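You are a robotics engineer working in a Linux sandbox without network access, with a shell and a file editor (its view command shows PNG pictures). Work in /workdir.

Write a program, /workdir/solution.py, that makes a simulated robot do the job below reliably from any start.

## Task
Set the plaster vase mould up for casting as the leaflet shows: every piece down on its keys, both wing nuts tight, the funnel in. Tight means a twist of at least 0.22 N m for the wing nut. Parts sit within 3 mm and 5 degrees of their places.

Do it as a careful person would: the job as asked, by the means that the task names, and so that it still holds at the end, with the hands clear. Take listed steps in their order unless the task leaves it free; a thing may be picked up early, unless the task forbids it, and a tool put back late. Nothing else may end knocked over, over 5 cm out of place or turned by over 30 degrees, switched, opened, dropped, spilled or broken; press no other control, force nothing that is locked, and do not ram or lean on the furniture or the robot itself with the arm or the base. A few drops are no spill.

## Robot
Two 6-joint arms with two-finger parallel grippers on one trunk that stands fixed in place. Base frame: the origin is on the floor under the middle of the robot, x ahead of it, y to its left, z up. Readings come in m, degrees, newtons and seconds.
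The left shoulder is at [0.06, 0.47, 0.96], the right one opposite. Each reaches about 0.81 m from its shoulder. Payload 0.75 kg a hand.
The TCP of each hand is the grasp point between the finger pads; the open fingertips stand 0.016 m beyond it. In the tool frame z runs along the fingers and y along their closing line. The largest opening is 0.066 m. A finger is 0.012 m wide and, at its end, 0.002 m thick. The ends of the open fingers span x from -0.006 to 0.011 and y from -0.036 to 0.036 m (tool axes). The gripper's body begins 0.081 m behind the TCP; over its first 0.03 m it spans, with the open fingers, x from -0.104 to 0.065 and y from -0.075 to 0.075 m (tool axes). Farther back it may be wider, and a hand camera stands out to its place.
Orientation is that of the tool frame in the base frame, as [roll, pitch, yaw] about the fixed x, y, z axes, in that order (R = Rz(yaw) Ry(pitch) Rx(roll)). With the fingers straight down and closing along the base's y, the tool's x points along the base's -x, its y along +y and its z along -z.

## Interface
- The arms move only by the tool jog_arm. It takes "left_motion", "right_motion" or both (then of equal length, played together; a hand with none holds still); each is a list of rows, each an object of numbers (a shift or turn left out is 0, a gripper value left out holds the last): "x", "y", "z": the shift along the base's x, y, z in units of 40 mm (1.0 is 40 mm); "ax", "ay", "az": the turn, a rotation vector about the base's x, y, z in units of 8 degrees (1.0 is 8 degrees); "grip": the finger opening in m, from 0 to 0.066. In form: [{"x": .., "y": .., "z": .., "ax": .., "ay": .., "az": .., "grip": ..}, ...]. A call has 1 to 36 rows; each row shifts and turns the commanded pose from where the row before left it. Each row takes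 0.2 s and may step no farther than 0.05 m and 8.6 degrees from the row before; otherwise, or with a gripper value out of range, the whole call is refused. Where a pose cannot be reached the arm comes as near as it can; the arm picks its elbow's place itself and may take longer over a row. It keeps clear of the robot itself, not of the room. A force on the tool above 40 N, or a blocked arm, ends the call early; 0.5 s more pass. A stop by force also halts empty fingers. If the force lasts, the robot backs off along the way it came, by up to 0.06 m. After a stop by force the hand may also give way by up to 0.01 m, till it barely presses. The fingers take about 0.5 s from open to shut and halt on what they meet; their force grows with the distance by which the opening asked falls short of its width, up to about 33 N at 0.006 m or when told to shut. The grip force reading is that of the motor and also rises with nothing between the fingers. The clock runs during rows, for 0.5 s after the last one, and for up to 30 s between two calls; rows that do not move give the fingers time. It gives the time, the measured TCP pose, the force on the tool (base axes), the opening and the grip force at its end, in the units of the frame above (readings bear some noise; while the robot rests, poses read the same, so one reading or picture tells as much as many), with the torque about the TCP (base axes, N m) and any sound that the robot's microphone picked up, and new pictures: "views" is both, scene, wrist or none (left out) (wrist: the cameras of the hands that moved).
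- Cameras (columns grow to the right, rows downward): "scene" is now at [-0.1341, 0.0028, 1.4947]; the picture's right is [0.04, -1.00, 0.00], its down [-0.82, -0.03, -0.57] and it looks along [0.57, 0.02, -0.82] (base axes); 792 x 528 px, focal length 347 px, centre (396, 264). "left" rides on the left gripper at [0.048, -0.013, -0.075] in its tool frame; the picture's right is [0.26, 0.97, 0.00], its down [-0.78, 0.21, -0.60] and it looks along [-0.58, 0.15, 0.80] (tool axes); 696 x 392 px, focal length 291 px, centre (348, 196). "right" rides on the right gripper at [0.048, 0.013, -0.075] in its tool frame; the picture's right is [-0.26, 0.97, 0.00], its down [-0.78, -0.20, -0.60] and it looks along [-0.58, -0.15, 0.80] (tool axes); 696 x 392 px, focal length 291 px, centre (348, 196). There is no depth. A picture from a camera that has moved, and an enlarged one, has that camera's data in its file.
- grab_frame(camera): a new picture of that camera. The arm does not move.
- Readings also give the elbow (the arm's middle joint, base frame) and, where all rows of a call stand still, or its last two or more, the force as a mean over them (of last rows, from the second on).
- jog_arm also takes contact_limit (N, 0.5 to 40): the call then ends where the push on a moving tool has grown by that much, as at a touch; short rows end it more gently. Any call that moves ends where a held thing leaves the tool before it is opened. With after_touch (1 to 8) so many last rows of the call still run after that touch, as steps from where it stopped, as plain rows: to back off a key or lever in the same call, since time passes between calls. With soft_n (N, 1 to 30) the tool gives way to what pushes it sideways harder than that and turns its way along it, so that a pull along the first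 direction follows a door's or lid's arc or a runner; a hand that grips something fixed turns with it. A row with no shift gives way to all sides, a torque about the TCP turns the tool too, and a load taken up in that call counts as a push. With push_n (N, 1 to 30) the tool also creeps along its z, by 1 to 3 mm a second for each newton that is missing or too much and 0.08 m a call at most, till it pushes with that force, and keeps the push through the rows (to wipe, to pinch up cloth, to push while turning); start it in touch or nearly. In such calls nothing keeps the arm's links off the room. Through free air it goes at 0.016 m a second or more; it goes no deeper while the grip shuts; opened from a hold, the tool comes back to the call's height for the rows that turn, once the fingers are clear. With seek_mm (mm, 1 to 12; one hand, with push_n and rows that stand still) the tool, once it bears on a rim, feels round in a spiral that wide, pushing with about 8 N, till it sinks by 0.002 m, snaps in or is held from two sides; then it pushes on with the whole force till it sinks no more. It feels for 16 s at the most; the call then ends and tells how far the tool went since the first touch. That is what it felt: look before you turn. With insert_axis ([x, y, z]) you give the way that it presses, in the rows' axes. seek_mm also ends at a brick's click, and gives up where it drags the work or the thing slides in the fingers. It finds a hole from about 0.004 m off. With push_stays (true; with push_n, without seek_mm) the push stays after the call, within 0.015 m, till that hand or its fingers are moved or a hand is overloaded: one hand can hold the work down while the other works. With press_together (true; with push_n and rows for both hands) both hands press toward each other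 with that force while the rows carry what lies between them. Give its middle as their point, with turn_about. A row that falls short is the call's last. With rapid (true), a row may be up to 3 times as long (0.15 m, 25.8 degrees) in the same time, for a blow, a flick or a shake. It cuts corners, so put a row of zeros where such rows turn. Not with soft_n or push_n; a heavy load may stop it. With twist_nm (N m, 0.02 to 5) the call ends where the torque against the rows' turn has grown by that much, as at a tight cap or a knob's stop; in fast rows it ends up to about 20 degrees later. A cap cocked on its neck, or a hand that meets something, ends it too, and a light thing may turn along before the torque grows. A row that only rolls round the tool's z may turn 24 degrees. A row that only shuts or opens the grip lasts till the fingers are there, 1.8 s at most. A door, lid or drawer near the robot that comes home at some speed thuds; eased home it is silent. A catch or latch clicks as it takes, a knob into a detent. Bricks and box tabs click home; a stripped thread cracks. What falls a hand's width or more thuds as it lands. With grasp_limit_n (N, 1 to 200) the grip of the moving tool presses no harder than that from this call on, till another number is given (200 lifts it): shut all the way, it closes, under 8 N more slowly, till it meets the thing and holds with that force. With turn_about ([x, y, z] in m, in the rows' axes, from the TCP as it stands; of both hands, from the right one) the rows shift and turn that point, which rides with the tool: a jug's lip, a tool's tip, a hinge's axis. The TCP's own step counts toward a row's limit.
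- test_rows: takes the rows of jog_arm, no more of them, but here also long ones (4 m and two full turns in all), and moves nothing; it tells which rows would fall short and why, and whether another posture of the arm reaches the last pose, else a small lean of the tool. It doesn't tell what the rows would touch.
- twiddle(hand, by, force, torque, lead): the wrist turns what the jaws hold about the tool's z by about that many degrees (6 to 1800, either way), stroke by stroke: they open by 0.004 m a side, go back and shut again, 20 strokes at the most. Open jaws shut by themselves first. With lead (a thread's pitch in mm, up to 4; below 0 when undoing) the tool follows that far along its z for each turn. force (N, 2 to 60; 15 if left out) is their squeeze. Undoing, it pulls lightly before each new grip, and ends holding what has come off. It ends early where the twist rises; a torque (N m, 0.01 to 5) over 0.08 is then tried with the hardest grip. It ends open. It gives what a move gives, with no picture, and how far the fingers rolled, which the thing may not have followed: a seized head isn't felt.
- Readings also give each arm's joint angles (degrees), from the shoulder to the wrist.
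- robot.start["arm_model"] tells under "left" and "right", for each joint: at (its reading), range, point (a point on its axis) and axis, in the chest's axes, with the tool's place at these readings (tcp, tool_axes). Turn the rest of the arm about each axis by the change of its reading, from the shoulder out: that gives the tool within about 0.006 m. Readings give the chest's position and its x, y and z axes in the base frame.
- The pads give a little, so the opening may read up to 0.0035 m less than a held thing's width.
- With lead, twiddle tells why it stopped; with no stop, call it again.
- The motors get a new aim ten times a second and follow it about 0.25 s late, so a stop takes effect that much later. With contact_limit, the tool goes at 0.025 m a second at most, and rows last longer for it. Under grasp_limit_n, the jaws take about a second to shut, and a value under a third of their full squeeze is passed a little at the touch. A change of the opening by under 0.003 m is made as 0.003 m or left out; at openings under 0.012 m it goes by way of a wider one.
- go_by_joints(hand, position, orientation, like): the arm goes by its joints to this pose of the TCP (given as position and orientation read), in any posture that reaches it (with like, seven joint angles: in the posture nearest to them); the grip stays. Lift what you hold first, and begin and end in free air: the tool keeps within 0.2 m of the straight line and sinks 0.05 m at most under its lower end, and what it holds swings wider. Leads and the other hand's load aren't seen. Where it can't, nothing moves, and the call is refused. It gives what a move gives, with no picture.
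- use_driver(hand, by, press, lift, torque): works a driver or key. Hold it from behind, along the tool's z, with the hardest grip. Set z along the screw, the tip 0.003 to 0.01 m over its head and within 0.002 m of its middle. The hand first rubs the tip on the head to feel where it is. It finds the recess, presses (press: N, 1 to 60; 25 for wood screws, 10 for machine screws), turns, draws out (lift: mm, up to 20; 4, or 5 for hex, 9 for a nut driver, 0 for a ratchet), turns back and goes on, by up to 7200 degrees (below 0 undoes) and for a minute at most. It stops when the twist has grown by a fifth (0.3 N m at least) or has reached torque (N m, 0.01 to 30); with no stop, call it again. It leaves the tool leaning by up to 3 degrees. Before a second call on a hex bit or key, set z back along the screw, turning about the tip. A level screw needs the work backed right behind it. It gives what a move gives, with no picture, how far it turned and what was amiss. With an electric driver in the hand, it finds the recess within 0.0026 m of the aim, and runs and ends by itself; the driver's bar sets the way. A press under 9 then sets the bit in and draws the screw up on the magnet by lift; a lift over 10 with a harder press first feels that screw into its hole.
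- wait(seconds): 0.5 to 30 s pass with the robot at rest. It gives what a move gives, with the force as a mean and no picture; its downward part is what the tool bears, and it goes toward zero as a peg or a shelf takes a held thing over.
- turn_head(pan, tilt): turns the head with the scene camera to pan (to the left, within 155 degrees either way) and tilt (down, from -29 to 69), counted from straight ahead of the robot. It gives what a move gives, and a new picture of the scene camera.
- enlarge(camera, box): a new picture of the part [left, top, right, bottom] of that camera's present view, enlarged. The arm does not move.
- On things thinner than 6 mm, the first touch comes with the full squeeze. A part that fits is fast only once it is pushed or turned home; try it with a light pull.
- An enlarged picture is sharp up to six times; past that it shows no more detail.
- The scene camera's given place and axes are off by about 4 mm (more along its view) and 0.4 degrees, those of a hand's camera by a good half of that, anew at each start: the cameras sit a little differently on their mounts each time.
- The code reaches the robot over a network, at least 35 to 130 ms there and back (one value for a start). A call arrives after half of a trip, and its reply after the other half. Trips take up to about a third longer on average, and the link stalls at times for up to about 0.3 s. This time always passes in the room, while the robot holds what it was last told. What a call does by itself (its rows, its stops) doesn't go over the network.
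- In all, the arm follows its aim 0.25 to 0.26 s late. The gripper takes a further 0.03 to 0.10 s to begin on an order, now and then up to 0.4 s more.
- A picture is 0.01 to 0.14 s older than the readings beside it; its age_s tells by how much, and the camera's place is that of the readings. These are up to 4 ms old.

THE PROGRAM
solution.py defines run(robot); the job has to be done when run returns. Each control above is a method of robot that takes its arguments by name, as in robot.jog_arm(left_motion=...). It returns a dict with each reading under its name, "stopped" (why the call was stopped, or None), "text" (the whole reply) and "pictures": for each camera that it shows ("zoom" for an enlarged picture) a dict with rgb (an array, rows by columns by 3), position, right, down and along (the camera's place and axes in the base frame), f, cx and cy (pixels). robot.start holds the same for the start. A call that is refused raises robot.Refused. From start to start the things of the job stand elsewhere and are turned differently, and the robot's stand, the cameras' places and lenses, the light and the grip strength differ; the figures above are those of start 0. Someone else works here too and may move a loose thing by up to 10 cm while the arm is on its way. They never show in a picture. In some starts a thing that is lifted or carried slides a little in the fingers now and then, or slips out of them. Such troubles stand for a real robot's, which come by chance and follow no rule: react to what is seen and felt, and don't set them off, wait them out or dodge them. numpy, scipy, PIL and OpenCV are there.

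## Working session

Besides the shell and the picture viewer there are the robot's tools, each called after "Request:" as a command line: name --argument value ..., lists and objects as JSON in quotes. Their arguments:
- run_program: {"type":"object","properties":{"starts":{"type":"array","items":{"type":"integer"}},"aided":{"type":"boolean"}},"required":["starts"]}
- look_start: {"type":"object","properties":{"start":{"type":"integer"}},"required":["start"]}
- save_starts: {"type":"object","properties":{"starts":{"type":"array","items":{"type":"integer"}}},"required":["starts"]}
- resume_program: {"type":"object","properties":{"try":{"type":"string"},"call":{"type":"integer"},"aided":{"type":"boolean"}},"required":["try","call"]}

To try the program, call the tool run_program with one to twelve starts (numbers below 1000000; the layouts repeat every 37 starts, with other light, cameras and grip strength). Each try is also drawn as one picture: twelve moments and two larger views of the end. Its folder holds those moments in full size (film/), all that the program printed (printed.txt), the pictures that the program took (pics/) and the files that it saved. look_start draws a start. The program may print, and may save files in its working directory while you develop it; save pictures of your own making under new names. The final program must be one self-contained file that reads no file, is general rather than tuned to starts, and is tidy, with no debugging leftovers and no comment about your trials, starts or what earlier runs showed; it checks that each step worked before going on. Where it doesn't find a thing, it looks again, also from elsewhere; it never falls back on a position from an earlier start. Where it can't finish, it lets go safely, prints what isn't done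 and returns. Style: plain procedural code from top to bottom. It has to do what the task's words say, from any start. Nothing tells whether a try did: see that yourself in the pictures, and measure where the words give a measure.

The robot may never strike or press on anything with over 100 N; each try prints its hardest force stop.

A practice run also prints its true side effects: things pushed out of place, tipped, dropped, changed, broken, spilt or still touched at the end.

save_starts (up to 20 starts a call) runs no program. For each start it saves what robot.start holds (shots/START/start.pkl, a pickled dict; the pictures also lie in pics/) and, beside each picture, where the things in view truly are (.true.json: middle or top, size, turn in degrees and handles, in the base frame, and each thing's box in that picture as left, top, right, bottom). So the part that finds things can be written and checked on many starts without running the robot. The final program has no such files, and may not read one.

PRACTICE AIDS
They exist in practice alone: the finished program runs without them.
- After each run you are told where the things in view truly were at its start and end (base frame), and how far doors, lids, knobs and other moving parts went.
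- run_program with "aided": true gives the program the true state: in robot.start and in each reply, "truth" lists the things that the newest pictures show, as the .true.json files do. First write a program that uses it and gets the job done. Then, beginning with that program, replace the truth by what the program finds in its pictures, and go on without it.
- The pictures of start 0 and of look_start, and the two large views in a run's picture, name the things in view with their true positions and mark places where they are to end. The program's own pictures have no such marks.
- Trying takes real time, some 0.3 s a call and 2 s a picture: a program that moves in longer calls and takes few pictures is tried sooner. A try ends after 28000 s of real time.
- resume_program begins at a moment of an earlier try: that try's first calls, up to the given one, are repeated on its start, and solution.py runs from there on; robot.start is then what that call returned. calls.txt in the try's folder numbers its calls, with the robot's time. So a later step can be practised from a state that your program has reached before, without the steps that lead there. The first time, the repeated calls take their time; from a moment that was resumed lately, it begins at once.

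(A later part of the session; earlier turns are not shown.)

```bash
cd /workdir/dev; cat p4_find.py p5_plan.py
```

```text
# ---------------------------------------------------------------- finding things

LEVEL = (6, 6, 0.2, 0.1, 0.1, 6)  # the slack of a thing that stands on a level top
STANDING, TOPPLED = np.eye(4), pose((-0.024, 0, 0.0067), (0, 67.1, 0))  # the funnel may also lie on its side


def overhead(view, poses, centre, extent, cell):
    """A patch of the table as the same camera would show it if it looked straight down."""
    camera = poses[view["rig"]] @ view["mount"]
    down = pose(camera[:3, 3])
    down[:3, :3] = np.array([-Y, -X, -Z]).T
    columns, rows = np.meshgrid(np.arange(int(extent[1] / cell)), np.arange(int(extent[0] / cell)))
    corner = np.array(centre) + np.array(extent) / 2
    points = np.dstack([corner[0] - cell * rows, corner[1] - cell * columns, 0 * rows + BOARD])
    coarse = cell * view["f"] / size(np.r_[centre, BOARD] - camera[:3, 3])
    rgb = sample(cv2.GaussianBlur(view["rgb"], (0, 0), 0.4 * coarse), project(view, camera, points)[0])
    return {"rig": view["rig"], "mount": inv(poses[view["rig"]]) @ down, "maps": edge_maps(rgb), "rgb": rgb,
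            "f": (camera[2, 3] - BOARD) / cell, "centre": (corner - camera[:2, 3])[::-1] / cell,
            "middle": np.array(centre), "cell": cell}


def likely_poses(patch, poses, name, rest, count):
    """The best (score, pose) guesses for a thing that rests in that way anywhere in an overhead patch."""
    form, (rows, columns) = FORMS[name], patch["rgb"].shape[:2]
    floor = TABLE if name == "board" else BOARD
    level, period = (form["dims"][2], form["period"]) if rest is STANDING else (form["dims"][2] / 2, 360)
    maps = np.array([cv2.GaussianBlur(m, (0, 0), 1.0) for m in patch["maps"]])
    step = np.degrees(3 * patch["cell"] / (form["dims"][0] / 2))
    yaws = np.linspace(0, period, int(period / step) + 2)[:-1]
    low, high, scores = (-(columns // 2), -(rows // 2)), (columns // 2, rows // 2), []
    for yaw in yaws:
        trial = {patch["rig"]: poses[patch["rig"]], name: flat(*patch["middle"], floor, yaw) @ rest}
        own, pixels, normals, _ = visible_edges(patch, trial, name, FORMS)
        near = np.flatnonzero(np.abs(carry(rest, own)[:, 2] - level) < 0.021)
        near = near[np.linspace(0, len(near) - 1, min(len(near), 90)).astype(int)]
        scores.append(votes(maps, pixels[near], normals[near], low, high))
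    height = (poses[patch["rig"]] @ patch["mount"])[2, 3] - floor - level
    return [(value, flat(*(patch["middle"] - (np.array([v, u]) + low[::-1]) * height / patch["f"]), floor,
                         yaws[np.argmax([score[v, u] for score in scores])]) @ rest)
            for value, u, v in peaks(np.max(scores, axis=0), count, 5)]


def corners_of(name, T):
    return carry(T, FORMS[name]["corners"])


def floor_of(name, T):
    return corners_of(name, T)[:, 2].min()


def footprint(name, T, margin=0.0):
    middle, sides, yaw = cv2.minAreaRect(np.float32(corners_of(name, T)[:, :2] / MM))
    return middle, tuple(np.array(sides) + 2 * margin / MM), yaw


def overlap(one, two):
    return cv2.rotatedRectangleIntersection(one, two)[0] != cv2.INTERSECT_NONE


def over_board(board, point, margin=0.0):
    return bool(np.all(np.abs(carry(inv(board), point)[:2]) < FORMS["board"]["dims"][:2] / 2 - margin))


def tint_fits(view, poses, name):
    form, camera = FORMS[name], poses[view["rig"]] @ view["mount"]
    colour = sample(view["rgb"], project(view, camera, carry(poses[name], form["face"]))[0][None])[0].mean(axis=0)
    return colour @ form["tint"] >= 0.5 * size(colour - colour.mean()) * size(form["tint"])


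def enough(name):
    """The share of a thing's edges that a picture has to bear out."""
    return 0.58 if name == "funnel" else 0.72


def on_mould(poses, name):
    return name in PARTS and name in poses and floor_of(name, poses[name]) > BOARD + 0.008


def placed(poses, name, T):
    """The poses with this thing at T; the base takes along what is on it."""
    if name != "base" or name not in poses:
        return poses | {name: T}
    T = T @ flat(0, 0, 0, 180 * (abs(wrap(yaw_of(T) - yaw_of(poses[name]))) > 90))
    return poses | {part: T @ inv(poses[name]) @ poses[part] for part in PARTS if on_mould(poses, part)} | {name: T}


def check_guess(view, poses, name, guess):
    """Fits a thing from a guess; gives the share of its edges that the view bears out, and its pose.
    The share is None where the view shows too little of the place."""
    trial, eye = placed(poses, name, guess), (poses[view["rig"]] @ view["mount"])[:3, 3]
    (share, count), = fit([(view, name)], trial, FORMS, {name: (trial[name], LEVEL)}, (2.5, 1.5, 0.9, 0.6))
    middle = carry(trial[name], FORMS[name]["dims"] * Z / 2)
    if name != "board" and abs(floor_of(name, guess) - BOARD) < 0.004 and not over_board(poses["board"], middle, -0.002):
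        lower = nudged(trial[name], (middle - eye) * (TABLE - BOARD) / (middle - eye)[2])
        return check_guess(view, poses, name, lower)
    if count < 0.3 * len(outline(FORMS[name], carry(inv(guess), eye))[0]):
        return None, guess
    return share * (1 if tint_fits(view, trial, name) else 0.7), trial[name]


def leaflet_frame(board):
    """The middle of the board's far edge, with x pointing away; the leaflet stands behind it."""
    return flat(*board[:2, 3], TABLE, wrap(yaw_of(board) + 90, 180)) @ pose((FORMS["board"]["dims"][1] / 2, 0, 0))


def search(patches, poses, name, rest=STANDING):
    """Looks for a thing in (view, patch) pairs, where nothing else is known to be; gives its pose or None."""
    count = 16 if name.startswith("nut") else 6
    guesses = [(value, T, view) for view, patch in patches for value, T in likely_poses(patch, poses, name, rest, count)]
    taken = [footprint(other, poses[other], -0.007) for other in ["base"] + PARTS
             if other in poses and other != name and not on_mould(poses, other)]
    checks = []
    for _, T, view in sorted(guesses, key=lambda guess: -guess[0]):
        behind = carry(inv(leaflet_frame(poses["board"])), T[:3, 3]) if "board" in poses else np.zeros(3)
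        if (behind[0] < 0.06 or abs(behind[1]) > 0.3) and len(checks) < count and \
                not any(overlap(footprint(name, T, -0.005), place) for place in taken):
            checks.append(check_guess(view, poses, name, T))
    share, T = max(checks, key=lambda check: check[0] or 0.0, default=(None, None))
    dbg("  search", name, share and round(share, 2), T is not None and (T[:3, 3].round(3), round(yaw_of(T))))  # DBG
    return T if (share or 0.0) > enough(name) else None


def find_missing(poses, missing, looks):
    """Searches (view, middle of a patch) pairs for the missing things; gives those that it doesn't find."""
    patches, left = {}, []
    for name in missing:
        cell = 0.001 if name.startswith("nut") else 0.0018
        if cell not in patches:
            patches[cell] = [(view, overhead(view, poses, middle, (0.5, 0.5), cell)) for view, middle in looks]
        found = search(patches[cell], poses, name)
        if found is None and name == "funnel":
            found = search(patches[cell], poses, name, TOPPLED)
        if found is None:
            left.append(name)
        else:
            poses.update(placed(poses, name, found))
    return left


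# ---------------------------------------------------------------- planning
# A hold is the tool's pose in the frame of the thing it grips; a way is (cost, arm, hold).

SEATS = {"foot": (0, 14), "blue": (28, 32), "pink": (28, 68), "top": (0, 104), "bar": (0, 120),
         "nut": (ROD_X, 132), "funnel": (0, 108)}
GRIPS = {  # the pinch's height, its offsets along the thing, and the hand's yaws
    "foot": [(11, range(-40, 41, 10), (0, 180))], "top": [(10, range(-40, 41, 10), (0, 180))],
    "blue": [(25, (-10, 0, 10), (0, 180))], "pink": [(25, (-10, 0, 10), (0, 180))],
    "bar": [(8.5, range(-40, 41, 20), (0, 180))], "funnel": [(47, [0], range(0, 360, 30))],
    "nut": [(7.5, [0], (0, 180)), (14, [0], (90, 270))]}
PINCH = pose((0.0035, 0, 0.013))
FERRY_COST = {"funnel": 3}  # it topples easily


def kind_of(name):
    return name.rstrip("12")


def near(one, two, distance):
    return size(one[:3, 3] - two[:3, 3]) < distance


def seat_of(poses, name):
    """Where a part belongs. Of two like parts the left one takes the left seat, if both are free."""
    x, z = SEATS[kind_of(name)]
    if name == "funnel" and on_mould(poses, "top") and on_mould(poses, "bar"):
        return flat(*(poses["top"][:2, 3] + poses["bar"][:2, 3]) / 2, poses["base"][2, 3] + z * MM)
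    seats = [poses["base"] @ flat(0, 0, 0, yaw) @ pose((x * MM, 0, z * MM)) for yaw in (0, 180)]
    twins = [poses[other] for other in poses if other != name and kind_of(other) == kind_of(name)]
    for seat, other in (seats, seats[::-1]):
        if near(poses[name], seat, 0.03) or any(near(twin, other, 0.03) for twin in twins):
            return seat
    leftmost = all(poses[name][1, 3] >= twin[1, 3] for twin in twins)
    return (max if leftmost else min)(seats, key=lambda seat: seat[1, 3])


def foresee(poses, base, name):
    """The poses as they will be when this part's turn comes."""
    poses = poses | {"base": base}
    return poses | {other: seat_of(poses, other) for other in PARTS[:PARTS.index(name)] if other in poses}


def obstacles(poses, floor, skip=None):
    """What a hand has to keep off: points of the things above a floor, the floor, and the leaflet."""
    points = np.vstack([carry(T, FORMS[name]["skin"]) for name, T in poses.items() if name in FORMS and name != skip])
    return SimpleNamespace(points=points[points[:, 2] > floor + 0.003], floor=floor,
                           leaflet=inv(leaflet_frame(poses["board"])))


def loaded(opening, name, hold):
    """The bodies of the gripper and of the thing that it holds, in the tool frame."""
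    hand, thing = gripper(opening), FORMS[name]
    return {"solids": hand["solids"] + [planes @ hold for planes in thing["solids"]],
            "corners": np.vstack([hand["corners"], carry(inv(hold), thing["corners"])])}


def clearance(arm, T, body, room):
    """How far a hand and its forearm keep from the things, the leaflet and the robot's deck,
    and how far from the floor."""
    own, forearm, corners = carry(inv(T), room.points), wrist_of(arm, T), carry(T, body["corners"])
    gaps = [(planes[:, :3] @ own.T + planes[:, 3:]).max(axis=0).min(initial=1) for planes in body["solids"]]
    along = np.clip((room.points - arm.shoulder) @ forearm / (forearm @ forearm), 0, 1)
    gaps.append(np.linalg.norm(room.points - arm.shoulder - np.outer(along, forearm), axis=1).min(initial=1) - 0.04)
    x, y, z = carry(room.leaflet, corners).T
    gaps.append(np.maximum(0.02 + 0.56 * np.maximum(z, 0.08) - x, np.abs(y) - 0.3).min())
    gaps.append(np.maximum(corners[:, 0] - 0.19, corners[:, 2] - 0.84).min())
    return min(gaps), corners[:, 2].min() - room.floor


def width_at(name, hold):
    return float(np.ptp(carry(inv(hold), FORMS[name]["corners"])[:, 1]))


def opening_for(name, hold):
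    return min(WIDE, round(width_at(name, hold) + 0.024, 3))


def strain(arm, T, opening, room, margin):
    """The cost of a pose of the tool; infinite if it can't be taken with that margin."""
    spare = min(spare_reach(arm, T), spare_reach(arm, raised(T, 0.03)))
    if spare < 2 * margin - 0.004:
        return np.inf
    free, height = clearance(arm, T, gripper(opening), room)
    if free < margin or height < margin - 0.0045:
        return np.inf
    angles = posture(arm, T)
    if np.any(np.abs(angles - arm.limits.mean(axis=1)) > np.ptp(arm.limits, axis=1) / 2 - 2000 * margin) \
            or angles[4] < 3000 * margin:
        return np.inf
    return max(0, 0.02 - spare) / 0.005 + max(0, 0.014 - free) / 0.003 + (angles[5] / 150) ** 4


def workable(poses, name, T, ways, margin=0.005):
    """Those of the ways that can be taken with the thing at T, with their strain added, best first."""
    room = obstacles(poses | {name: T}, floor_of(name, T), name if name != "base" else None)
    rated = [(cost + strain(arm, T @ hold, opening_for(name, hold), room, margin), arm, hold)
             for cost, arm, hold in ways]
    return sorted((way for way in rated if way[0] < np.inf), key=lambda way: way[0])


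def all_ways(arms, name):
    """The ways to grip a part; those that have failed before cost more."""
    ways = []
    for height, offsets, yaws in GRIPS[kind_of(name)]:
        for x, yaw, lean, arm in itertools.product(offsets, yaws, range(-40, 41, 10), arms):
            hold = upright((x * MM, 0, height * MM), yaw, lean) @ inv(PINCH)
            failures = sum(part == name and np.allclose(hold, other) for part, other in arm.shunned)
            ways.append(((lean / 20) ** 2 + (x / 25) ** 2 + (height == 14) + failures, arm, hold))
    return ways


def seating_plans(arms, poses, name):
    """All (way, seat) by which the part could be set on its seat, whatever its present place."""
    step, ways = 30 if kind_of(name) == "nut" else max(FORMS[name]["period"], 60), all_ways(arms, name)
    seats = [seat_of(poses, name) @ flat(0, 0, 0, yaw) for yaw in range(0, 360, step)]
    return [(way, seat) for seat in seats for way in workable(poses, name, seat, ways)]


def best_plan(poses, name, T, plans):
    """The cheapest of the (way, goal) plans by which the part can be picked up at T, or None."""
    best = {}
    for way, goal in sorted(plans, key=lambda plan: -plan[0][0]):
        best[way[1].name, id(way[2])] = way, goal
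    ways = workable(poses, name, T, [way for way, _ in best.values()])
    return (ways[0], best[ways[0][1].name, id(ways[0][2])][1]) if ways else None


def on_board(poses, name, T):
    """How far the thing's corners keep inside the board's edges."""
    corners = carry(inv(poses["board"]) @ T, FORMS[name]["corners"])
    return (FORMS["board"]["dims"][:2] / 2 - np.abs(corners[:, :2])).min()


def ring_place(poses):
    return tuple(carry(poses["board"], (0.2, 0, 0))[:2] / MM), (30, 30), 0


def lane(poses, target):
    """The footprints that the base sweeps on its way to the target."""
    shift, turn = gap(target, poses["base"])
    return [footprint("base", nudged(poses["base"], share * shift, share * turn), 0.012)
            for share in np.linspace(0, 1, 5)]


def in_lane(name, T, places):
    return any(overlap(footprint(name, T), place) for place in places)


def free_spots(poses, name):
    """(Cost, pose) of the spots on the board where a part has room."""
    taken = [footprint(other, T) for other, T in poses.items() if other in FORMS and other not in (name, "board")]
    taken.append(ring_place(poses))
    spots, yaws = [], range(0, 360, 90 if name == "funnel" else 45)
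    for x, y, yaw in itertools.product(np.arange(-0.36, 0.37, 0.02), np.arange(-0.14, 0.15, 0.02), yaws):
        T = poses["board"] @ flat(x, y, BOARD - TABLE, yaw)
        inside = on_board(poses, name, T)
        if inside > 0.005 and not near(T, poses[name], 0.02):
            crowded = [any(overlap(footprint(name, T, margin), place) for place in taken) for margin in (0.012, 0.03)]
            if not crowded[0]:
                spots.append((0.2 * size(T[:3, 3] - poses[name][:3, 3]) + 0.04 * crowded[1] + 0.02 * (inside < 0.015), T))
    return spots


def ferry_plan(arms, poses, name, ways, target, places):
    """A (way, goal) that takes a part to a free spot, off the given places, from which it can be seated
    with the base at its target; or else to one from which the other hand can take it on."""
    future = foresee(poses, target, name)
    plans, spots = seating_plans(arms, future, name), free_spots(poses, name)
    setters = [arm for arm in arms if any(way[1] is arm for way, _ in plans)]
    takers = [arm for arm in setters if not any(way[1] is arm for way in ways)]
    for direct in (True, False):
        hands, found = setters if direct else takers, []
        ranked = [(cost + max(0.54, min(size(T[:2, 3] - arm.shoulder[:2]) for arm in hands)), T) for cost, T in spots
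                  if hands and min(size(T[:2, 3] - way[1].shoulder[:2]) for way in ways) < 0.68
                  and not (direct and in_lane(name, T, places))]
        for rank, T in sorted(ranked, key=lambda spot: spot[0])[:500]:
            onward = workable(poses, name, T, ways[:24])
            then = onward and (best_plan(future, name, T, plans) if direct
                               else workable(poses, name, T, all_ways(takers, name)))
            if then:
                found.append((rank + 0.01 * (onward[0][0] + then[0][0]), onward[0], T))
            if len(found) == 12:
                break
        if found:
            return min(found, key=lambda plan: plan[0])[1:]
    return None


def clearing_plan(arms, poses, name, target):
    """A (part, way, goal) that ferries this part, or else a neighbour that is in the hand's way."""
    loose = [part for part in PARTS if part in poses and (part == name or not on_mould(poses, part))]
    for part in sorted(loose, key=lambda part: size(poses[part][:3, 3] - poses[name][:3, 3]))[:3]:
        places = lane(poses, target) + [footprint(name, poses[name], 0.08)] * (part != name)
        ways = workable(poses, part, poses[part], all_ways(arms, part))
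        plan = ways and ferry_plan(arms, poses, part, ways, target, places)
        if plan:
            return part, *plan
    return None


def base_margin(arms, poses, T):
    """The reach to spare, with the fingers straight down, over the rods of a base at T; and, leaning a little,
    over the seats of the halves."""
    halves = [poses[name][1, 3] for name in PARTS[1:5] if name in poses] or [0.0]
    setter = arms[0] if np.mean(halves) >= 0 else arms[1]
    rods = [max(spare_reach(arm, upright(point, 0)) for arm in arms) - 0.014
            for point in carry(T, box((-ROD_X, ROD_X), [0], [165]) * MM)]
    seats = [spare_reach(setter, upright(point, 0)) + 0.025 for point in carry(T, box((-28, 28), [0], [130]) * MM)]
    return min(rods + seats)


def seating_cost(arms, poses, target, name):
    """What it costs to seat a part from where it is, with the base at a target; None if it can't be done."""
    future = foresee(poses, target, name)
    plan = best_plan(future, name, poses[name], seating_plans(arms, future, name))
    return plan and plan[0][0]


def base_target(arms, poses):
    """The place on the board where the arms can work on the base and least has to be ferried for it."""
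    now, options, parts = poses["base"], [], [name for name in PARTS if name in poses]
    for x, y, turn in itertools.product(np.arange(0.28, 0.5, 0.01), np.arange(-0.14, 0.15, 0.01), range(-90, 91, 10)):
        T = flat(x, y, BOARD, yaw_of(now) + turn)
        inside = on_board(poses, "base", T)
        if inside > -0.03:
            cost = 400 * max(0, 0.012 - base_margin(arms, poses, T)) + 200 * max(0, 0.003 - inside)
            options.append((cost + 5 * size(T[:3, 3] - now[:3, 3]) + abs(turn) / 30, T))
    rated, shortlist = [], []
    for cost, T in sorted(options, key=lambda option: option[0])[:400]:
        places = lane(poses, T)
        blockers = [name for name in parts if in_lane(name, poses[name], places)]
        cost += 100 * any(overlap(ring_place(poses), place) for place in places)
        rated.append((cost + sum(FERRY_COST.get(name, 1) for name in blockers), T, blockers))
    for cost, T, blockers in sorted(rated, key=lambda option: option[0]):
        if len(shortlist) < 5 and not any(near(T, other, 0.025) and size(gap(T, other)[1]) < 15 for _, other in shortlist):
            costs = {name: seating_cost(arms, poses, T, name) for name in parts if name not in blockers}
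            cost += sum(1.5 * FERRY_COST.get(name, 1) if c is None else 0.15 * c for name, c in costs.items())
            shortlist.append((cost, T))
    return min(shortlist, key=lambda option: option[0])[1]


def rod_plan(arms, poses, target):
    """A way for each arm to grip a rod, and a goal toward the target that both can draw the base to."""
    shift, turn = gap(target, poses["base"])
    for along, round_ in ((1, 1), (1, 0.5), (0.5, 0.5), (1, 0.25), (0.5, 0.25), (0.25, 0.25), (1, 0), (0.5, 0), (0, 0.15)):
        goal, pairs = nudged(poses["base"], along * shift, round_ * turn), []
        if max(size(along * shift) / 0.008, size(round_ * turn) / 4) < 1 or along != round_ and \
                any(in_lane(name, poses[name], lane(poses, goal)) for name in PARTS if name in poses):
            continue
        for end in (1, -1):
            pair = []
            for arm in arms:
                holds = [upright((end * arm.side * ROD_X * MM, 0, 0.07), yaw, lean) @ pose((-0.003, 0, -0.004))
                         for yaw in range(0, 360, 15) for lean in (35, 45, 55)]
                ways = [(5 * hold[2, 2] + 5, arm, hold) for hold in holds if end * arm.side * hold[0, 2] < 0.2]
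                pair += workable(poses, "base", goal, workable(poses, "base", poses["base"], ways))[:1]
            if len(pair) == 2:
                pairs.append(pair)
        if pairs:
            return min(pairs, key=lambda pair: pair[0][0] + pair[1][0]), goal
    return None


def first_to_clear(arms, poses, target):
    """The first part that lies in the base's way, or that could not be seated from where it is."""
    parts, places = [name for name in PARTS if name in poses], lane(poses, target)
    blockers = [name for name in parts if target is not poses["base"] and in_lane(name, poses[name], places)]
    return next(itertools.chain(blockers, (name for name in parts if seating_cost(arms, poses, target, name) is None)), None)
```

```bash
cd /workdir/dev; cat p6_look.py
```

```text
# ---------------------------------------------------------------- looking

HAND_SLACK, KNOWN = (8, 8, 5, 5, 5, 5), (2, 2, 0.3, 0.2, 0.2, 1)
KEYED, PERCHED, THREADED = (2, 2, 0.05, 0.05, 0.05, 2), (2, 2, 1, 2, 2, 3), (0.5, 0.5, 3, 1, 1, 10)
HAND_REACH, ASTRAY = (8, 8, 6, 4, 4, 4), (12, 12, 12, 8, 8, 12)
FINE = (1.5, 1.0, 0.6, 0.4, 0.25)
def keep_sight(job, kind, arm, *args):  # DBG
    import pickle  # DBG
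    if hasattr(job.robot, "calls"): pickle.dump((kind, job.poses, arm, args), open(f"s{SHOWN[0] + 1:03d}_{job.robot.calls}.pkl", "wb"))  # DBG


def scene_view(job, points):
    """An enlarged picture of these points from the head."""
    pixels = project(job.whole, job.poses["head"], points)[0]
    middle, span = (pixels.min(axis=0) + pixels.max(axis=0)) / 2, np.ptp(pixels, axis=0)
    frame = np.array(job.whole["rgb"].shape[1::-1])
    reach = frame / 2 * np.clip((span / frame).max(), 1 / 6, 1)
    middle = np.clip(middle, reach, frame - reach)
    reply = job.robot.enlarge(camera="scene", box=np.r_[middle - reach, middle + reach].astype(int).tolist())
    return make_view(reply["pictures"]["zoom"], "head", np.eye(4))


def wrist_picture(job, arm):
    picture = job.robot.grab_frame(camera=arm.name)["pictures"][arm.name]
    arm.read = camera_pose(picture) @ inv(arm.told_mount)
    arm.angles = solve_joints(arm, arm.read, arm.angles, False)
    return picture


def mean_share(support):
    shares, counts = np.array(support).reshape(-1, 2).T
    return float(shares @ counts / (counts.sum() + 10))


def borne_out(links, support, mover):
    """The share of edges that the pictures bear out, in those links that change as the mover moves."""
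    views = {}
    for (view, name), entry in zip(links, support):
        if (view["rig"] == mover) != (name == mover):
            views.setdefault(id(view), []).append(entry)
    counts = [sum(count for _, count in entries) for entries in views.values()]
    return mean_share([(np.dot(*np.transpose(entries)) / max(count, 1), min(count, 200))
                       for entries, count in zip(views.values(), counts)])


def lock_on(links, poses, forms, free, mover, reach, sure=1.0, spreads=(1.8, 1.1, 0.7, 0.45)):
    """Fits from where the mover is thought to be and, unless that gives a sure share, from the places within
    its reach that the views suggest. Gives the best share of edges borne out, and the poses that go with it."""
    def fitted(start):
        trial = poses | {mover: start}
        return borne_out(links, fit(links, trial, forms, free, spreads), mover), trial

    results = [fitted(poses[mover])]
    if results[0][0] < sure:
        results += map(fitted, likely_places(links, poses, forms, mover, reach))
    return max(results, key=lambda result: result[0])


def lock_thing(view, poses, forms, name, slack, reach, sure=0.85):
    """Locks on to one thing in a view, trying a nut at all its turns; gives the share and the thing's pose."""
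    results = []
    for yaw in (0, 30, -30, 60, -60, 90) if kind_of(name) == "nut" else [0]:
        guess = poses[name] @ flat(0, 0, 0, yaw)
        share, trial = lock_on([(view, name)], poses | {name: guess}, forms, {name: (guess, slack)}, name, reach, sure)
        results.append((share, trial[name]))
        if share > sure:
            break
    return max(results, key=lambda result: result[0])


def find_mount(job, arm):
    """Finds where a hand's camera really sits, from the fingers' edges at two openings."""
    poses, forms, links = {"camera": arm.told_mount}, {}, []
    for opening in (0.025, WIDE):
        set_grip(job, [arm], opening)
        poses[opening], forms[opening] = np.eye(4), gripper(arm.width) | {"solids": []}
        links.insert(0, (make_view(wrist_picture(job, arm), "camera", np.eye(4)), opening))
    free = {"camera": (arm.told_mount, (2.5, 2.5, 2.5, 0.2, 0.2, 0.2))}
    share, poses = lock_on(links, poses, forms, free, "camera", (3, 3, 2, 0.2, 0.2, 0.2), 1, (1.5, 1.0, 0.6, 0.35, 0.2))
    dbg("mount", arm.name, round(share, 2), *((g * k).round(2) for g, k in zip(gap(poses["camera"], arm.told_mount), (1000, 1))))  # DBG
    show(links[0][0], poses, [WIDE], forms, "mount")  # DBG
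    arm.mount = poses["camera"] if share > 0.5 else arm.told_mount


def holding(arm):
    return bool(arm.held) and arm.width > max(0.004, width_at(arm.held, arm.hold) - 0.014)


def check_hold(arm, picture):
    """Finds how the held thing sits in the fingers, where it may have slid or swung; tells whether it is there."""
    name = arm.held
    links, forms = [(make_view(picture, "hand", arm.mount), name)], {"hand": gripper(arm.width), name: FORMS[name]}
    results = []
    for swing in (0, 20, -20):
        guess = PINCH @ pose(turn=(0, swing, 0)) @ inv(arm.hold @ PINCH)
        results.append(lock_on(links, {"hand": np.eye(4), name: guess}, forms, {name: (guess, (4, 1, 4, 1.5, 6, 1.5))},
                               name, (6, 0.7, 6, 1, 8, 1), 0.85, (1.5, 0.9, 0.5, 0.3)))
        if results[-1][0] > 0.7:
            break
    share, poses = max(results, key=lambda result: result[0])
    dbg("   hold", round(share, 2), *((g * k).round(1) for g, k in zip(gap(poses[name], inv(arm.hold)), (1000, 1))))  # DBG
    if share > 0.45:
        arm.hold = inv(poses[name])
    return share > 0.45


def neighbours(job, T):
    return [name for name in FORMS if name in job.poses and (name == "board" or near(job.poses[name], T, 0.25))]


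def mould_anchors(job):
    return ["base"] + [name for name in PARTS if name in job.done]


def take_error(arm, tool, share, telling):
    """Keeps how far the tool truly is from where it reads, if the pictures leave no doubt."""
    error = gap(tool, arm.read)
    dbg("   sight", round(share, 2), (error[0] / MM).round(1), error[1].round(1), "off", ((error[0] - arm.error[0]) / MM).round(1), (error[1] - arm.error[1]).round(1), "L" * int(telling))  # DBG
    sound = share > 0.6 and size(error[0]) < 0.035 and size(error[1]) < 14
    if sound:
        arm.error = error
        if telling:
            learn_error(arm)
    return sound


def take_pose(job, name, T):
    """Keeps a thing's pose as seen; that corrects a nut's count of turns, as it may have slipped in the fingers."""
    if on_rod(job.poses, name):
        job.turned[name] += wrap(yaw_of(job.poses[name]) - yaw_of(T), 180)
    job.poses[name] = T


def sight_thing(job, arm, name, again):
    """Finds where the empty hand truly is, and the thing that it is to grip; tells whether it could."""
    keep_sight(job, "thing", arm, name, again)  # DBG
    view = make_view(wrist_picture(job, arm), "hand", arm.mount)
    poses, forms = job.poses | {"hand": true_pose(arm)}, FORMS | {"hand": gripper(arm.width)}
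    mounted = on_mould(poses, name)
    others = mould_anchors(job) if mounted else neighbours(job, poses["hand"])
    names = [name] + [other for other in others if other != name]
    links, free = [(view, other) for other in names], {"hand": (poses["hand"], HAND_SLACK)}
    _, poses = lock_on(links, poses, forms, free, "hand", HAND_REACH, 0.8 if again else 1)
    slack = THREADED if on_rod(poses, name) else PERCHED if mounted else LEVEL
    poses[name] = lock_thing(view, poses, forms, name, slack, slack)[1]
    free |= {other: (poses[other], KNOWN if other != name else slack) for other in names}
    support = fit(links, poses, forms, free, FINE)
    dbg("   thing", *((g * k).round(1) for g, k in zip(gap(poses[name], job.poses[name]), (1000, 1))), ' '.join(f"{n}:{s:.2f}/{c}" for (v, n), (s, c) in zip(links, support) if c))  # DBG
    show(view, poses, names, forms, "sight")  # DBG
    if not take_error(arm, poses["hand"], mean_share(support[:1]), not again and mean_share(support) > 0.75):
        return False
    take_pose(job, name, poses[name])
    return True


def sight_load(job, arm, anchors, again):
    """Finds where the hand and its load truly are, against the anchors if there are any; tells whether it could."""
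    keep_sight(job, "load", arm, anchors, again)  # DBG
    picture, name = wrist_picture(job, arm), arm.held
    if not (holding(arm) and check_hold(arm, picture)):
        return False
    fingers = [planes @ inv(arm.hold) for planes in gripper(arm.width)["solids"]]
    forms = FORMS | {name: FORMS[name] | {"solids": FORMS[name]["solids"] + fingers}}
    poses = job.poses | {name: true_pose(arm) @ inv(arm.hold)}
    view = make_view(picture, name, arm.hold @ arm.mount)
    head = scene_view(job, np.vstack([corners_of(other, poses[other]) for other in anchors[:1] + [name]]))
    others = [other for other in neighbours(job, poses[name]) if other not in anchors + [name]]
    main = [(head, name)] + list(itertools.product((view, head), anchors))
    links = main + [(view, other) for other in others]
    free = {name: (poses[name], HAND_SLACK)}
    if anchors:
        free["head"] = poses["head"], (1.5, 1.5, 1.5, 0.1, 0.1, 0.1)
    _, poses = lock_on(links, poses, forms, free, name, HAND_REACH, 0.8 if again else 1)
    support = fit(links, poses, forms, free | {other: (poses[other], KNOWN) for other in others}, FINE)
    dbg("   load", ' '.join(f"{'H' if v is head else ''}{n}:{s:.2f}/{c}" for (v, n), (s, c) in zip(links, support) if c and (v is view or n == name)))  # DBG
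    show(view, poses, anchors + others + [name], forms, "sight", head)  # DBG
    share = borne_out(links, support, name)
    return take_error(arm, poses[name] @ arm.hold, share, not again and share > 0.75)


def is_seated(poses, name):
    if name not in poses:
        return False
    off = inv(seat_of(poses, name)) @ poses[name]
    yaw = wrap(yaw_of(off), 1 if kind_of(name) == "nut" else FORMS[name]["period"])
    return size(off[:2, 3]) < 0.003 and -0.004 < off[2, 3] < 0.0025 and tilt_of(off) < 3 and abs(yaw) < 3


def on_rod(poses, name):
    """Whether this is a nut that has gone down over its rod."""
    if kind_of(name) != "nut" or name not in poses:
        return False
    off = poses[name][:3, 3] - seat_of(poses, name)[:3, 3]
    return size(off[:2]) < 0.005 and -0.005 < off[2] < 0.013


def check_mould(job):
    """Measures the parts on the base in a close picture; forgets those that aren't there."""
    view, poses = scene_view(job, corners_of("base", job.poses["base"])), dict(job.poses)
    firm = [name for name in PARTS if name in job.done and kind_of(name) != "nut"]
    links, free = [(view, name) for name in ["base"] + firm], {"head": (poses["head"], (4, 4, 4, 0.4, 0.4, 0.4))}
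    fit(links, poses, FORMS, free)
    support = fit(links, poses, FORMS, free | {name: (poses[name], KEYED) for name in firm}, FINE)
    firm = [name for name, (share, count) in zip(firm, support[1:]) if share > 0.5 or count < 20]
    dbg("  firm", ' '.join(f"{n}:{s:.2f}{(gap(poses[n], seat_of(poses, n))[0][:2] / MM).round(1)}" for (_, n), (s, c) in list(zip(links, support))[1:] if s < 0.7 or n in ("top", "bar")))  # DBG
    for name in [name for name in PARTS if on_mould(poses, name)]:
        if name not in firm:
            slack = THREADED if on_rod(poses, name) else PERCHED
            results = [lock_thing(view, poses, FORMS, name, slack, np.maximum(slack, 3))]
            for drop in (0, 0.015, 0.03) if results[0][0] < 0.7 else []:
                results.append(lock_thing(view, poses | {name: raised(poses[name], -drop)}, FORMS, name, ASTRAY, ASTRAY))
            share, poses[name] = max(results, key=lambda result: result[0] + 0.12 * (result is results[0]))
            dbg("  mould", name, round(share, 2), len(results), *((g * k).round(1) for g, k in zip(gap(poses[name], seat_of(poses, name)), (1000, 1))))  # DBG
            if share < 0.5:
                del poses[name], job.poses[name]
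            if not on_rod(poses, name):
                job.done, job.tight = job.done - {name}, job.tight - {name}
        if name in poses:
            take_pose(job, name, poses[name])
    show(view, poses, ["base"] + [name for name in PARTS if on_mould(poses, name)], FORMS, "mould")  # DBG


def survey(job):
    """Finds all things anew with the head's camera, first where they were, then anywhere; gives the missing ones."""
    poses, first, missing = job.poses, "base" not in job.poses, ["base"]
    tiles = {y: scene_view(job, box((0.25, 0.72), (y - 0.25, y + 0.25), [BOARD])) for y in (0.28, 0, -0.28)}
    looks, parts = [(tile, (0.48, y)) for y, tile in tiles.items()], sorted(PARTS, key=lambda n: -FORMS[n]["dims"][1])
    for name in [name for name in ["base"] + parts if name in poses and not on_mould(poses, name)]:
        share, T = check_guess(tiles[min(tiles, key=lambda y: abs(y - poses[name][1, 3]))], poses, name, poses[name])
        if share is None or share > enough(name):
            poses.update(placed(poses, name, T))
            missing = [other for other in missing if other != name]
        elif name != "base":
            del poses[name]
        if share is not None and share <= enough(name): dbg("  gone", name, round(share, 2))  # DBG
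    missing = find_missing(poses, missing, looks)
    if not missing and any(on_mould(poses, name) for name in PARTS):
        check_mould(job)
    missing += find_missing(poses, [name for name in parts if name not in poses], looks)
    if first:
        names = [name for name in poses if name in FORMS]
        free = {name: (poses[name], (10, 10, 0.1, 0.05, 0.05, 6)) for name in names}
        free["head"] = poses["head"], (3, 3, 8, 0.4, 0.4, 0.2)
        fit(list(itertools.product(tiles.values(), names)), poses, FORMS, free, (1.5, 1.0, 0.6, 0.4, 0.3))
    return missing


def search_by_hand(job, arm, missing):
    """Looks for the missing things with a hand's camera, from where it is; gives those that it doesn't find."""
    view = make_view(wrist_picture(job, arm), "hand", arm.mount)
    poses, forms = job.poses | {"hand": true_pose(arm)}, FORMS | {"hand": gripper(arm.width)}
    links = [(view, name) for name in FORMS if name in poses and name not in missing]
    share, poses = lock_on(links, poses, forms, {"hand": (poses["hand"], HAND_SLACK)}, "hand", HAND_REACH, 1, (4, 2.5, 1.5, 1))
    show(view, poses, [name for _, name in links], forms, "search")  # DBG
    if take_error(arm, poses["hand"], share, False):
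        camera = poses["hand"] @ arm.mount
        middle = camera[:2, 3] + camera[:2, 2] * (BOARD - camera[2, 3]) / camera[2, 2]
        missing = find_missing(poses, missing, [(view, middle)])
        job.poses.update({name: poses[name] for name in FORMS if name in poses})
    return missing
```

```bash
cd /workdir/dev; cat p7_handle.py p8_nut.py
```

```text
# ---------------------------------------------------------------- handling

FINGERTIPS = box([3.5], (-30, 30), [15]) * MM
ENTRY = {"bar": ROD_TOP - SEATS["bar"][1], "nut": ROD_TOP - SEATS["nut"][1], "funnel": SPOUT}  # mm over the seat
ENTERED = {"bar": 0.0225, "nut": 0.0105, "funnel": 0.018}  # heights at which a part is surely over its rod or in its hole


def body_of(arm):
    return loaded(arm.width, arm.held, arm.hold) if arm.held else gripper(arm.width)


def room_for(job, arm, floor=BOARD):
    return obstacles(job.poses, floor, arm.held)


def travel(job, arm, goal):
    """Takes the tool up, across at the lowest clear height, and down to a true pose."""
    arm.error = expected_error(arm, posture(arm, goal))
    goal, body = as_read(arm, goal), body_of(arm)
    room, end = room_for(job, arm) if "board" in job.poses else None, posture(arm, goal)
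    for height in max(arm.read[2, 3], goal[2, 3]) + np.arange(0, 0.3, 0.02):
        up = straight(arm, arm.angles, raised(arm.read, height - arm.read[2, 3]))
        down = straight(arm, end, raised(goal, height - goal[2, 3]))[::-1] * (height > goal[2, 3] + 0.001) + [end]
        across = swept(arm, up[-1], down[0])
        if not room or all(min(clearance(arm, forward(arm, angles)[0], body, room)) > 0.022 for angles in across):
            break
    return follow(job, [(arm, up + across + down[1:])])


def park(job, arm):
    """Takes a hand out of the head's view, and sets its aim afresh by a move of the joints."""
    if not arm.parked:
        home = upright((0.3, 0.45 * arm.side, 1.0), 0)
        if not (travel(job, arm, home) or travel(job, arm, home)):
            return
        turn = Rotation.from_matrix(home[:3, :3]).as_euler("xyz", degrees=True)
        with contextlib.suppress(job.robot.Refused):
            note(job, job.robot.go_by_joints(hand=arm.name, position=home[:3, 3].tolist(), orientation=turn.tolist()))
            arm.aim, arm.bias, arm.doubt = home, SAG, 10.0
        arm.parked = True


def come_over(job, arm, goal, hover):
    """Brings the tool over a true pose, high enough to be clear of everything before it has seen where it is."""
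    body, room = body_of(arm), room_for(job, arm)
    entry = next((height for height in hover + np.arange(0.012, 0.25, 0.005)
                  if min(clearance(arm, raised(goal, height), body, room)) > 0.02), 0.25)
    return travel(job, arm, raised(goal, entry))


def level_with(arm, goal):
    """The goal, raised to the tool's height."""
    return raised(goal, max(0.0, true_pose(arm)[2, 3] - goal[2, 3]))


def sink_to(job, arm, goal):
    """Lowers the tool through free air to a true pose; gives how far above it the tool stays."""
    for _ in range(3):
        if true_pose(arm)[2, 3] - goal[2, 3] > 0.0015:
            glide(job, arm, goal, 0.004)
    return true_pose(arm)[2, 3] - goal[2, 3]


def relax(job, arm):
    """Takes the strain off the joints, so that the hand stays put when it lets go."""
    follow(job, [(arm, [arm.angles])], free=False)


def back_off(job, arm, height=0.03):
    return shift_by(job, arm, (0, 0, height), 0.008)


def grip(job, arm, name, hold, hover):
    """Shuts the fingers on a thing, by sight; tells whether they have it as planned."""
    set_grip(job, [arm], opening_for(name, hold))
    if not come_over(job, arm, job.poses[name] @ hold, hover):
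        return False
    if not sight_thing(job, arm, name, False):
        if name != "base" and not on_mould(job.poses, name):
            del job.poses[name]
        return False
    if not workable(job.poses, name, job.poses[name], [(0, arm, hold)], 0.001):
        return False
    goal = job.poses[name] @ hold
    if not (glide(job, arm, level_with(arm, goal)) and glide(job, arm, raised(goal, hover))
            and sight_thing(job, arm, name, True)):
        return False
    goal = job.poses[name] @ hold
    if not settle(job, arm, raised(goal, hover), FINGERTIPS, 0.0012 if kind_of(name) == "nut" else 0.002):
        return False
    short = sink_to(job, arm, goal)
    if short < 0.004:
        set_grip(job, [arm], 0.0, grasp_limit_n=14 if name == "funnel" else 200)
    dbg("  grip", name, "short", round(short / MM, 1), "width", arm.width, job.reply[arm.name + "_grasp_force"], (gap(true_pose(arm), goal)[0] / MM).round(1))  # DBG
    if short < 0.004 and abs(arm.width - (0.007 if name == "base" else width_at(name, hold))) < 0.005:
        return True
    set_grip(job, [arm], opening_for(name, hold))
    back_off(job, arm)
    return False


def hover_for(name, hold):
    """The height over its hold at which the open fingers are just clear of a part."""
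    return FORMS[name]["dims"][2] - (hold @ PINCH)[2, 3] + 0.013


def pick(job, arm, name, hold):
    """Takes a part up; tells whether it is in the hand."""
    if not grip(job, arm, name, hold, hover_for(name, hold)):
        arm.shunned.append((name, hold))
        return False
    arm.held, arm.hold = name, hold
    return back_off(job, arm) and holding(arm)


def release(job, arm):
    """Opens the fingers on what they hold and draws them up clear of it."""
    name = arm.held
    relax(job, arm)
    job.poses[name], arm.held = true_pose(arm) @ inv(arm.hold), None
    set_grip(job, [arm], opening_for(name, arm.hold))
    back_off(job, arm)


def underside(arm):
    """Points of the held part's underside, in the tool frame."""
    return carry(inv(arm.hold), FORMS[arm.held]["face"] * (1, 1, 0))


def hover_at(job, arm, T, anchors, slack=0.0012):
    """Holds the load still at a pose in free air, true to it by sight."""
    return (glide(job, arm, T @ arm.hold) and sight_load(job, arm, anchors, True)
            and settle(job, arm, T @ arm.hold, underside(arm), slack))


def lower_to(job, arm, T, anchors):
    """Lowers the load to a pose, with little force; gives how far over it the load stays, or None if it isn't seen."""
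    for past in (0.003, 0.006):
        glide(job, arm, raised(T @ arm.hold, -past), 0.004, free=False)
        if not sight_load(job, arm, anchors, True):
            return None
        over = carry(true_pose(arm), underside(arm))[:, 2].max() - T[2, 3]
        dbg("  lower over", round(over / MM, 1), *((g * k).round(1) for g, k in zip(gap(true_pose(arm) @ inv(arm.hold), T), (1000, 1))))  # DBG
        if not 0.002 < over < 0.0042:
            break
    return over


def put_down(job, arm, goal):
    """Stands the held part on the board: gently by sight, and by feel where that leaves a doubt."""
    name = arm.held
    if not come_over(job, arm, goal @ arm.hold, 0.012):
        return False
    sight_load(job, arm, [], False)
    if not (holding(arm) and glide(job, arm, level_with(arm, goal @ arm.hold))):
        return False
    hover_at(job, arm, raised(goal, 0.012), [], 0.003)
    over = lower_to(job, arm, goal, [])
    if not holding(arm):
        return False
    for past in (0.008, 0.016, 0.024) if over is None or over > 0.002 else []:
        glide(job, arm, raised(goal @ arm.hold, -past), 0.004, free=False)
        dbg("  put down short", (gap(true_pose(arm), goal @ arm.hold)[0] / MM).round(1))  # DBG
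        if gap(true_pose(arm), goal @ arm.hold)[0][2] + past > 0.0045:
            break
    release(job, arm)
    job.poses[name] = flat(*job.poses[name][:2, 3], goal[2, 3], yaw_of(job.poses[name]))
    return True


def let_go(job, arm):
    """After a step that went wrong: stands a held part back on the board, or notes that it has left the hand."""
    for _ in range(3):
        if not holding(arm):
            break
        name, ways = arm.held, [(0, arm, arm.hold)]
        goal = job.poses[name]
        if on_mould(job.poses, name) or tilt_of(goal) > 10 or not workable(job.poses, name, goal, ways, 0.002):
            spots = sorted(free_spots(job.poses, name), key=lambda spot: spot[0])
            goal = next((T for _, T in spots if workable(job.poses, name, T, ways, 0.002)), spots[0][1])
        dbg("PUT BACK", name, job.reply["time_s"])  # DBG
        put_down(job, arm, goal)
    if holding(arm):
        shift_by(job, arm, (0, 0, BOARD - 0.005 - floor_of(arm.held, true_pose(arm) @ inv(arm.hold))), free=False)
        release(job, arm)
    if arm.held:
        name, last, arm.held = arm.held, true_pose(arm) @ inv(arm.hold), None
        dbg("LOST", name, last[:3, 3], arm.width, job.reply["time_s"])  # DBG
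        if overlap(footprint(name, last), footprint("base", job.poses["base"], -0.02)):
            job.poses[name] = raised(last, min(0.0, seat_of(job.poses, name)[2, 3] + 0.03 - last[2, 3]))
        set_grip(job, [arm], WIDE)


def put_on(job, arm, seat):
    """Lowers the held part on to its keys, or over the rods, or into its hole. A second half comes down
    well aside of the first and then moves in."""
    name, kind, anchors = arm.held, kind_of(arm.held), mould_anchors(job)
    beside = kind in ("blue", "pink") and kind in map(kind_of, job.done)
    goal, aside = (seat @ pose((shift * beside, 0, 0)) for shift in (0.001, 0.007))
    height = ENTRY.get(kind, KEY_HEIGHT) * MM + 0.006
    if not (come_over(job, arm, aside @ arm.hold, FORMS[name]["dims"][2] if beside else height)
            and sight_load(job, arm, anchors, False)):
        return False
    if beside and not (glide(job, arm, level_with(arm, aside @ arm.hold))
                       and hover_at(job, arm, raised(aside, height), anchors, 0.003)):
        return False
    for _ in range(5):
        if not (workable(job.poses, name, goal, [(0, arm, arm.hold)], 0.001)
                and glide(job, arm, level_with(arm, goal @ arm.hold))):
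            return False
        if hover_at(job, arm, raised(goal, height), anchors):
            over = lower_to(job, arm, raised(goal, ENTERED.get(kind, 0.0)), anchors)
            if over is not None and over <= 0.002:
                if kind in ("bar", "funnel"):
                    lower_to(job, arm, goal, anchors)
                return holding(arm)
        back_off(job, arm, max(0.0, goal[2, 3] + height - carry(true_pose(arm), underside(arm))[:, 2].min()))
        if not sight_load(job, arm, anchors, True):
            return False
    return False


def line_up(job):
    """Draws the loose bar against the rods, to the side where the top sits, so that the funnel passes both holes."""
    poses = job.poses
    for _, arm, hold in workable(poses, "bar", poses["bar"], all_ways(job.arms, "bar"))[:1]:
        toward = (poses["top"] - poses["base"])[:2, 3]
        dbg("LINE UP", arm.name, (toward / MM).round(1), ((poses["bar"] - poses["base"])[:2, 3] / MM).round(1), job.reply["time_s"])  # DBG
        if grip(job, arm, "bar", hold, hover_for("bar", hold)):
            shift_by(job, arm, (*0.004 * toward / size(toward), 0.001), 0.002, free=False)
            relax(job, arm)
            set_grip(job, [arm], WIDE)
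            return back_off(job, arm)
    return False


def slide_base(job, ways, goal):
    """Draws the base to a goal with a hand on each rod. The shoulders give way, so they are led by their lag."""
    gripped = [arm for _, arm, hold in ways if grip(job, arm, "base", hold, 0.01)]
    if len(gripped) == 2:
        start, paths = job.poses["base"], []
        shift, turn = gap(goal, start)
        shares = eased(int(max(size(shift) / 0.006, size(turn) / 2)) + 1)
        for arm in gripped:
            hold, path = inv(start) @ true_pose(arm), [arm.angles]
            for share in shares:
                path.append(solve_joints(arm, as_read(arm, nudged(start, share * shift, share * turn) @ hold), path[-1]))
            paths.append((arm, path))
        ends = [path[-1] for _, path in paths]
        for _ in range(3):
            ran = follow(job, paths, free=False)
            lags = [(end - arm.angles) * np.eye(6)[0] for arm, end in zip(gripped, ends)]
            dbg("  slid", [(end - arm.angles).round(1).tolist() for arm, end in zip(gripped, ends)])  # DBG
            if not ran or np.abs(lags).max() < 0.4:
                break
            paths = [(arm, list(path[-1] + np.outer(eased(4), lag.clip(-2.5, 2.5))))
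                     for (arm, path), lag in zip(paths, lags)]
        follow(job, [(arm, [arm.angles]) for arm in gripped], free=False)
        job.poses["base"] = goal
    if gripped:
        set_grip(job, gripped, 0.05)
    return len(gripped) == 2


# ---------------------------------------------------------------- the wing nuts
# One nut alone would lever the bar up, so both are run down before either is tightened.

NUT_OPENING, ROLL_END = 0.06, 165.0
THREAD, PITCH = 0.00725, 0.00125  # how far over its seat a nut meets the thread, and what a turn lowers it by
TWIST = 0.32  # N m, with a margin over what counts as tight


def nut_height(job, name):
    """How far a nut is over its seat: by the turns that it has made, as far as the pictures agree."""
    seen = job.poses[name][2, 3] - seat_of(job.poses, name)[2, 3]
    return float(np.clip(THREAD - PITCH * job.turned[name] / 360, seen - 0.0025, seen + 0.0025))


def over_nut(job, arm, name):
    """The tool's pose astride a nut's hub, with the fingertips just clear of the bar,
    and with room for the wrist to turn clockwise from there."""
    nut, level = job.poses[name], seat_of(job.poses, name)[2, 3] + 0.0212
    goals = [upright((*nut[:2, 3], level), yaw_of(nut) + yaw) for yaw in (0, 180)]
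    return min(goals, key=lambda goal: (ROLL_END - arm.side * posture(arm, as_read(arm, goal))[5]) % 360)


def roll(job, arm, degrees, **options):
    """Turns the wrist alone, clockwise as seen from above."""
    turns = np.linspace(0, degrees, int(abs(degrees) / 8.2) + 2)[1:]
    return jog(job, [(arm, [arm.aim @ pose(turn=(0, 0, turn)) for turn in turns])], **options)


def sight_nut(job, arm, name, again):
    return sight_thing(job, arm, name, again) and on_rod(job.poses, name)


def face_nut(job, arm, name):
    """Sets the open fingers astride a nut, by sight; tells whether they are there."""
    for _ in range(3):
        goal = over_nut(job, arm, name)
        if true_pose(arm)[2, 3] < goal[2, 3] - 0.002:
            back_off(job, arm, 0.005)
        if not (roll(job, arm, arm.side * (arm.angles[5] - posture(arm, as_read(arm, goal))[5]))
                and sight_nut(job, arm, name, True)):
            return False
        goal = over_nut(job, arm, name)
        shift, turn = gap(goal, true_pose(arm))
        if size(turn) < 45 and not settle(job, arm, goal, np.zeros((1, 3)), 0.0012):
            return False
        if size(turn) < 45 and size(shift) < 0.008:
            return True
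    return False


def stroke(job, arm, name, degrees, step):
    """Grips a nut, turns it clockwise step by step and lets go. Tells whether the twist ended the stroke."""
    set_grip(job, [arm], 0.0, grasp_limit_n=200)
    start, idle = arm.side * arm.angles[5], np.median(job.idle[name] or [0.05])
    left = min(degrees, start + ROLL_END) if abs(arm.width - FORMS[name]["dims"][1]) < 0.004 else 0
    twists, stiff = [0.0] * 3, False
    width = arm.width  # DBG
    while left > 1 and not stiff:
        turn = min(left, step * (2 if twists[-1] < 0.4 * TWIST else 1))
        if not roll(job, arm, turn, twist_nm=TWIST):
            stiff = "torque" in (job.reply["stopped"] or "")
            break
        twists.append(-arm.read[:3, 2] @ job.reply[arm.name + "_moment"] - idle)
        left, stiff = left - turn, twists[-1] > TWIST or np.mean(twists[-3:]) > 0.85 * TWIST
    if name not in job.done:
        job.idle[name] += [twist + idle for twist in twists[3:]]
    turned = start - arm.side * arm.angles[5]
    dbg("  STROKE h", round(nut_height(job, name) / MM, 1), "seen", round((job.poses[name][2, 3] - seat_of(job.poses, name)[2, 3]) / MM, 1), "w", width, arm.width, "turn", round(turned), "q6", arm.angles[5].round(), "idle", round(idle, 2), "M", np.round(twists[3:], 2), [(t["centre"], t["yaw"]) for t in job.reply.get("truth", []) if t["name"] == "wing nut" and t["centre"][2] > 0.85])  # DBG
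    job.poses[name] = job.poses[name] @ flat(0, 0, -PITCH * turned / 360, -turned)
    job.turned[name] += turned
    relax(job, arm)
    set_grip(job, [arm], NUT_OPENING)
    return stiff


def run_down(job, arm, name):
    """Turns a nut down its rod till it all but touches the bar."""
    for _ in range(20):
        if not face_nut(job, arm, name):
            return False
        degrees = 360 * (nut_height(job, name) - 0.0008) / PITCH
        if degrees < 60 or stroke(job, arm, name, min(degrees, 180), 90):
            job.done.add(name)
            return True
    return False


def tighten(job, arm, name):
    """Turns a nut in short steps till it takes the twist, with the nut down on the bar."""
    for _ in range(10):
        if not face_nut(job, arm, name):
            return False
        if stroke(job, arm, name, 180, 8) and nut_height(job, name) < 0.003:
            job.tight.add(name)
            return True
    return False


def work_nut(job, name):
    """Goes to a nut that is on its rod, with the nearer hand, to run it down or else to tighten it."""
    arm = max(job.arms, key=lambda arm: spare_reach(arm, upright(job.poses[name][:3, 3], 0)))
    set_grip(job, [arm], NUT_OPENING)
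    if not (come_over(job, arm, over_nut(job, arm, name), 0.02) and sight_nut(job, arm, name, False)):
        return False
    goal = over_nut(job, arm, name)
    if size(gap(goal, true_pose(arm))[1]) < 45 and not glide(job, arm, level_with(arm, goal)):
        return False
    return (tighten if name in job.done else run_down)(job, arm, name)
```

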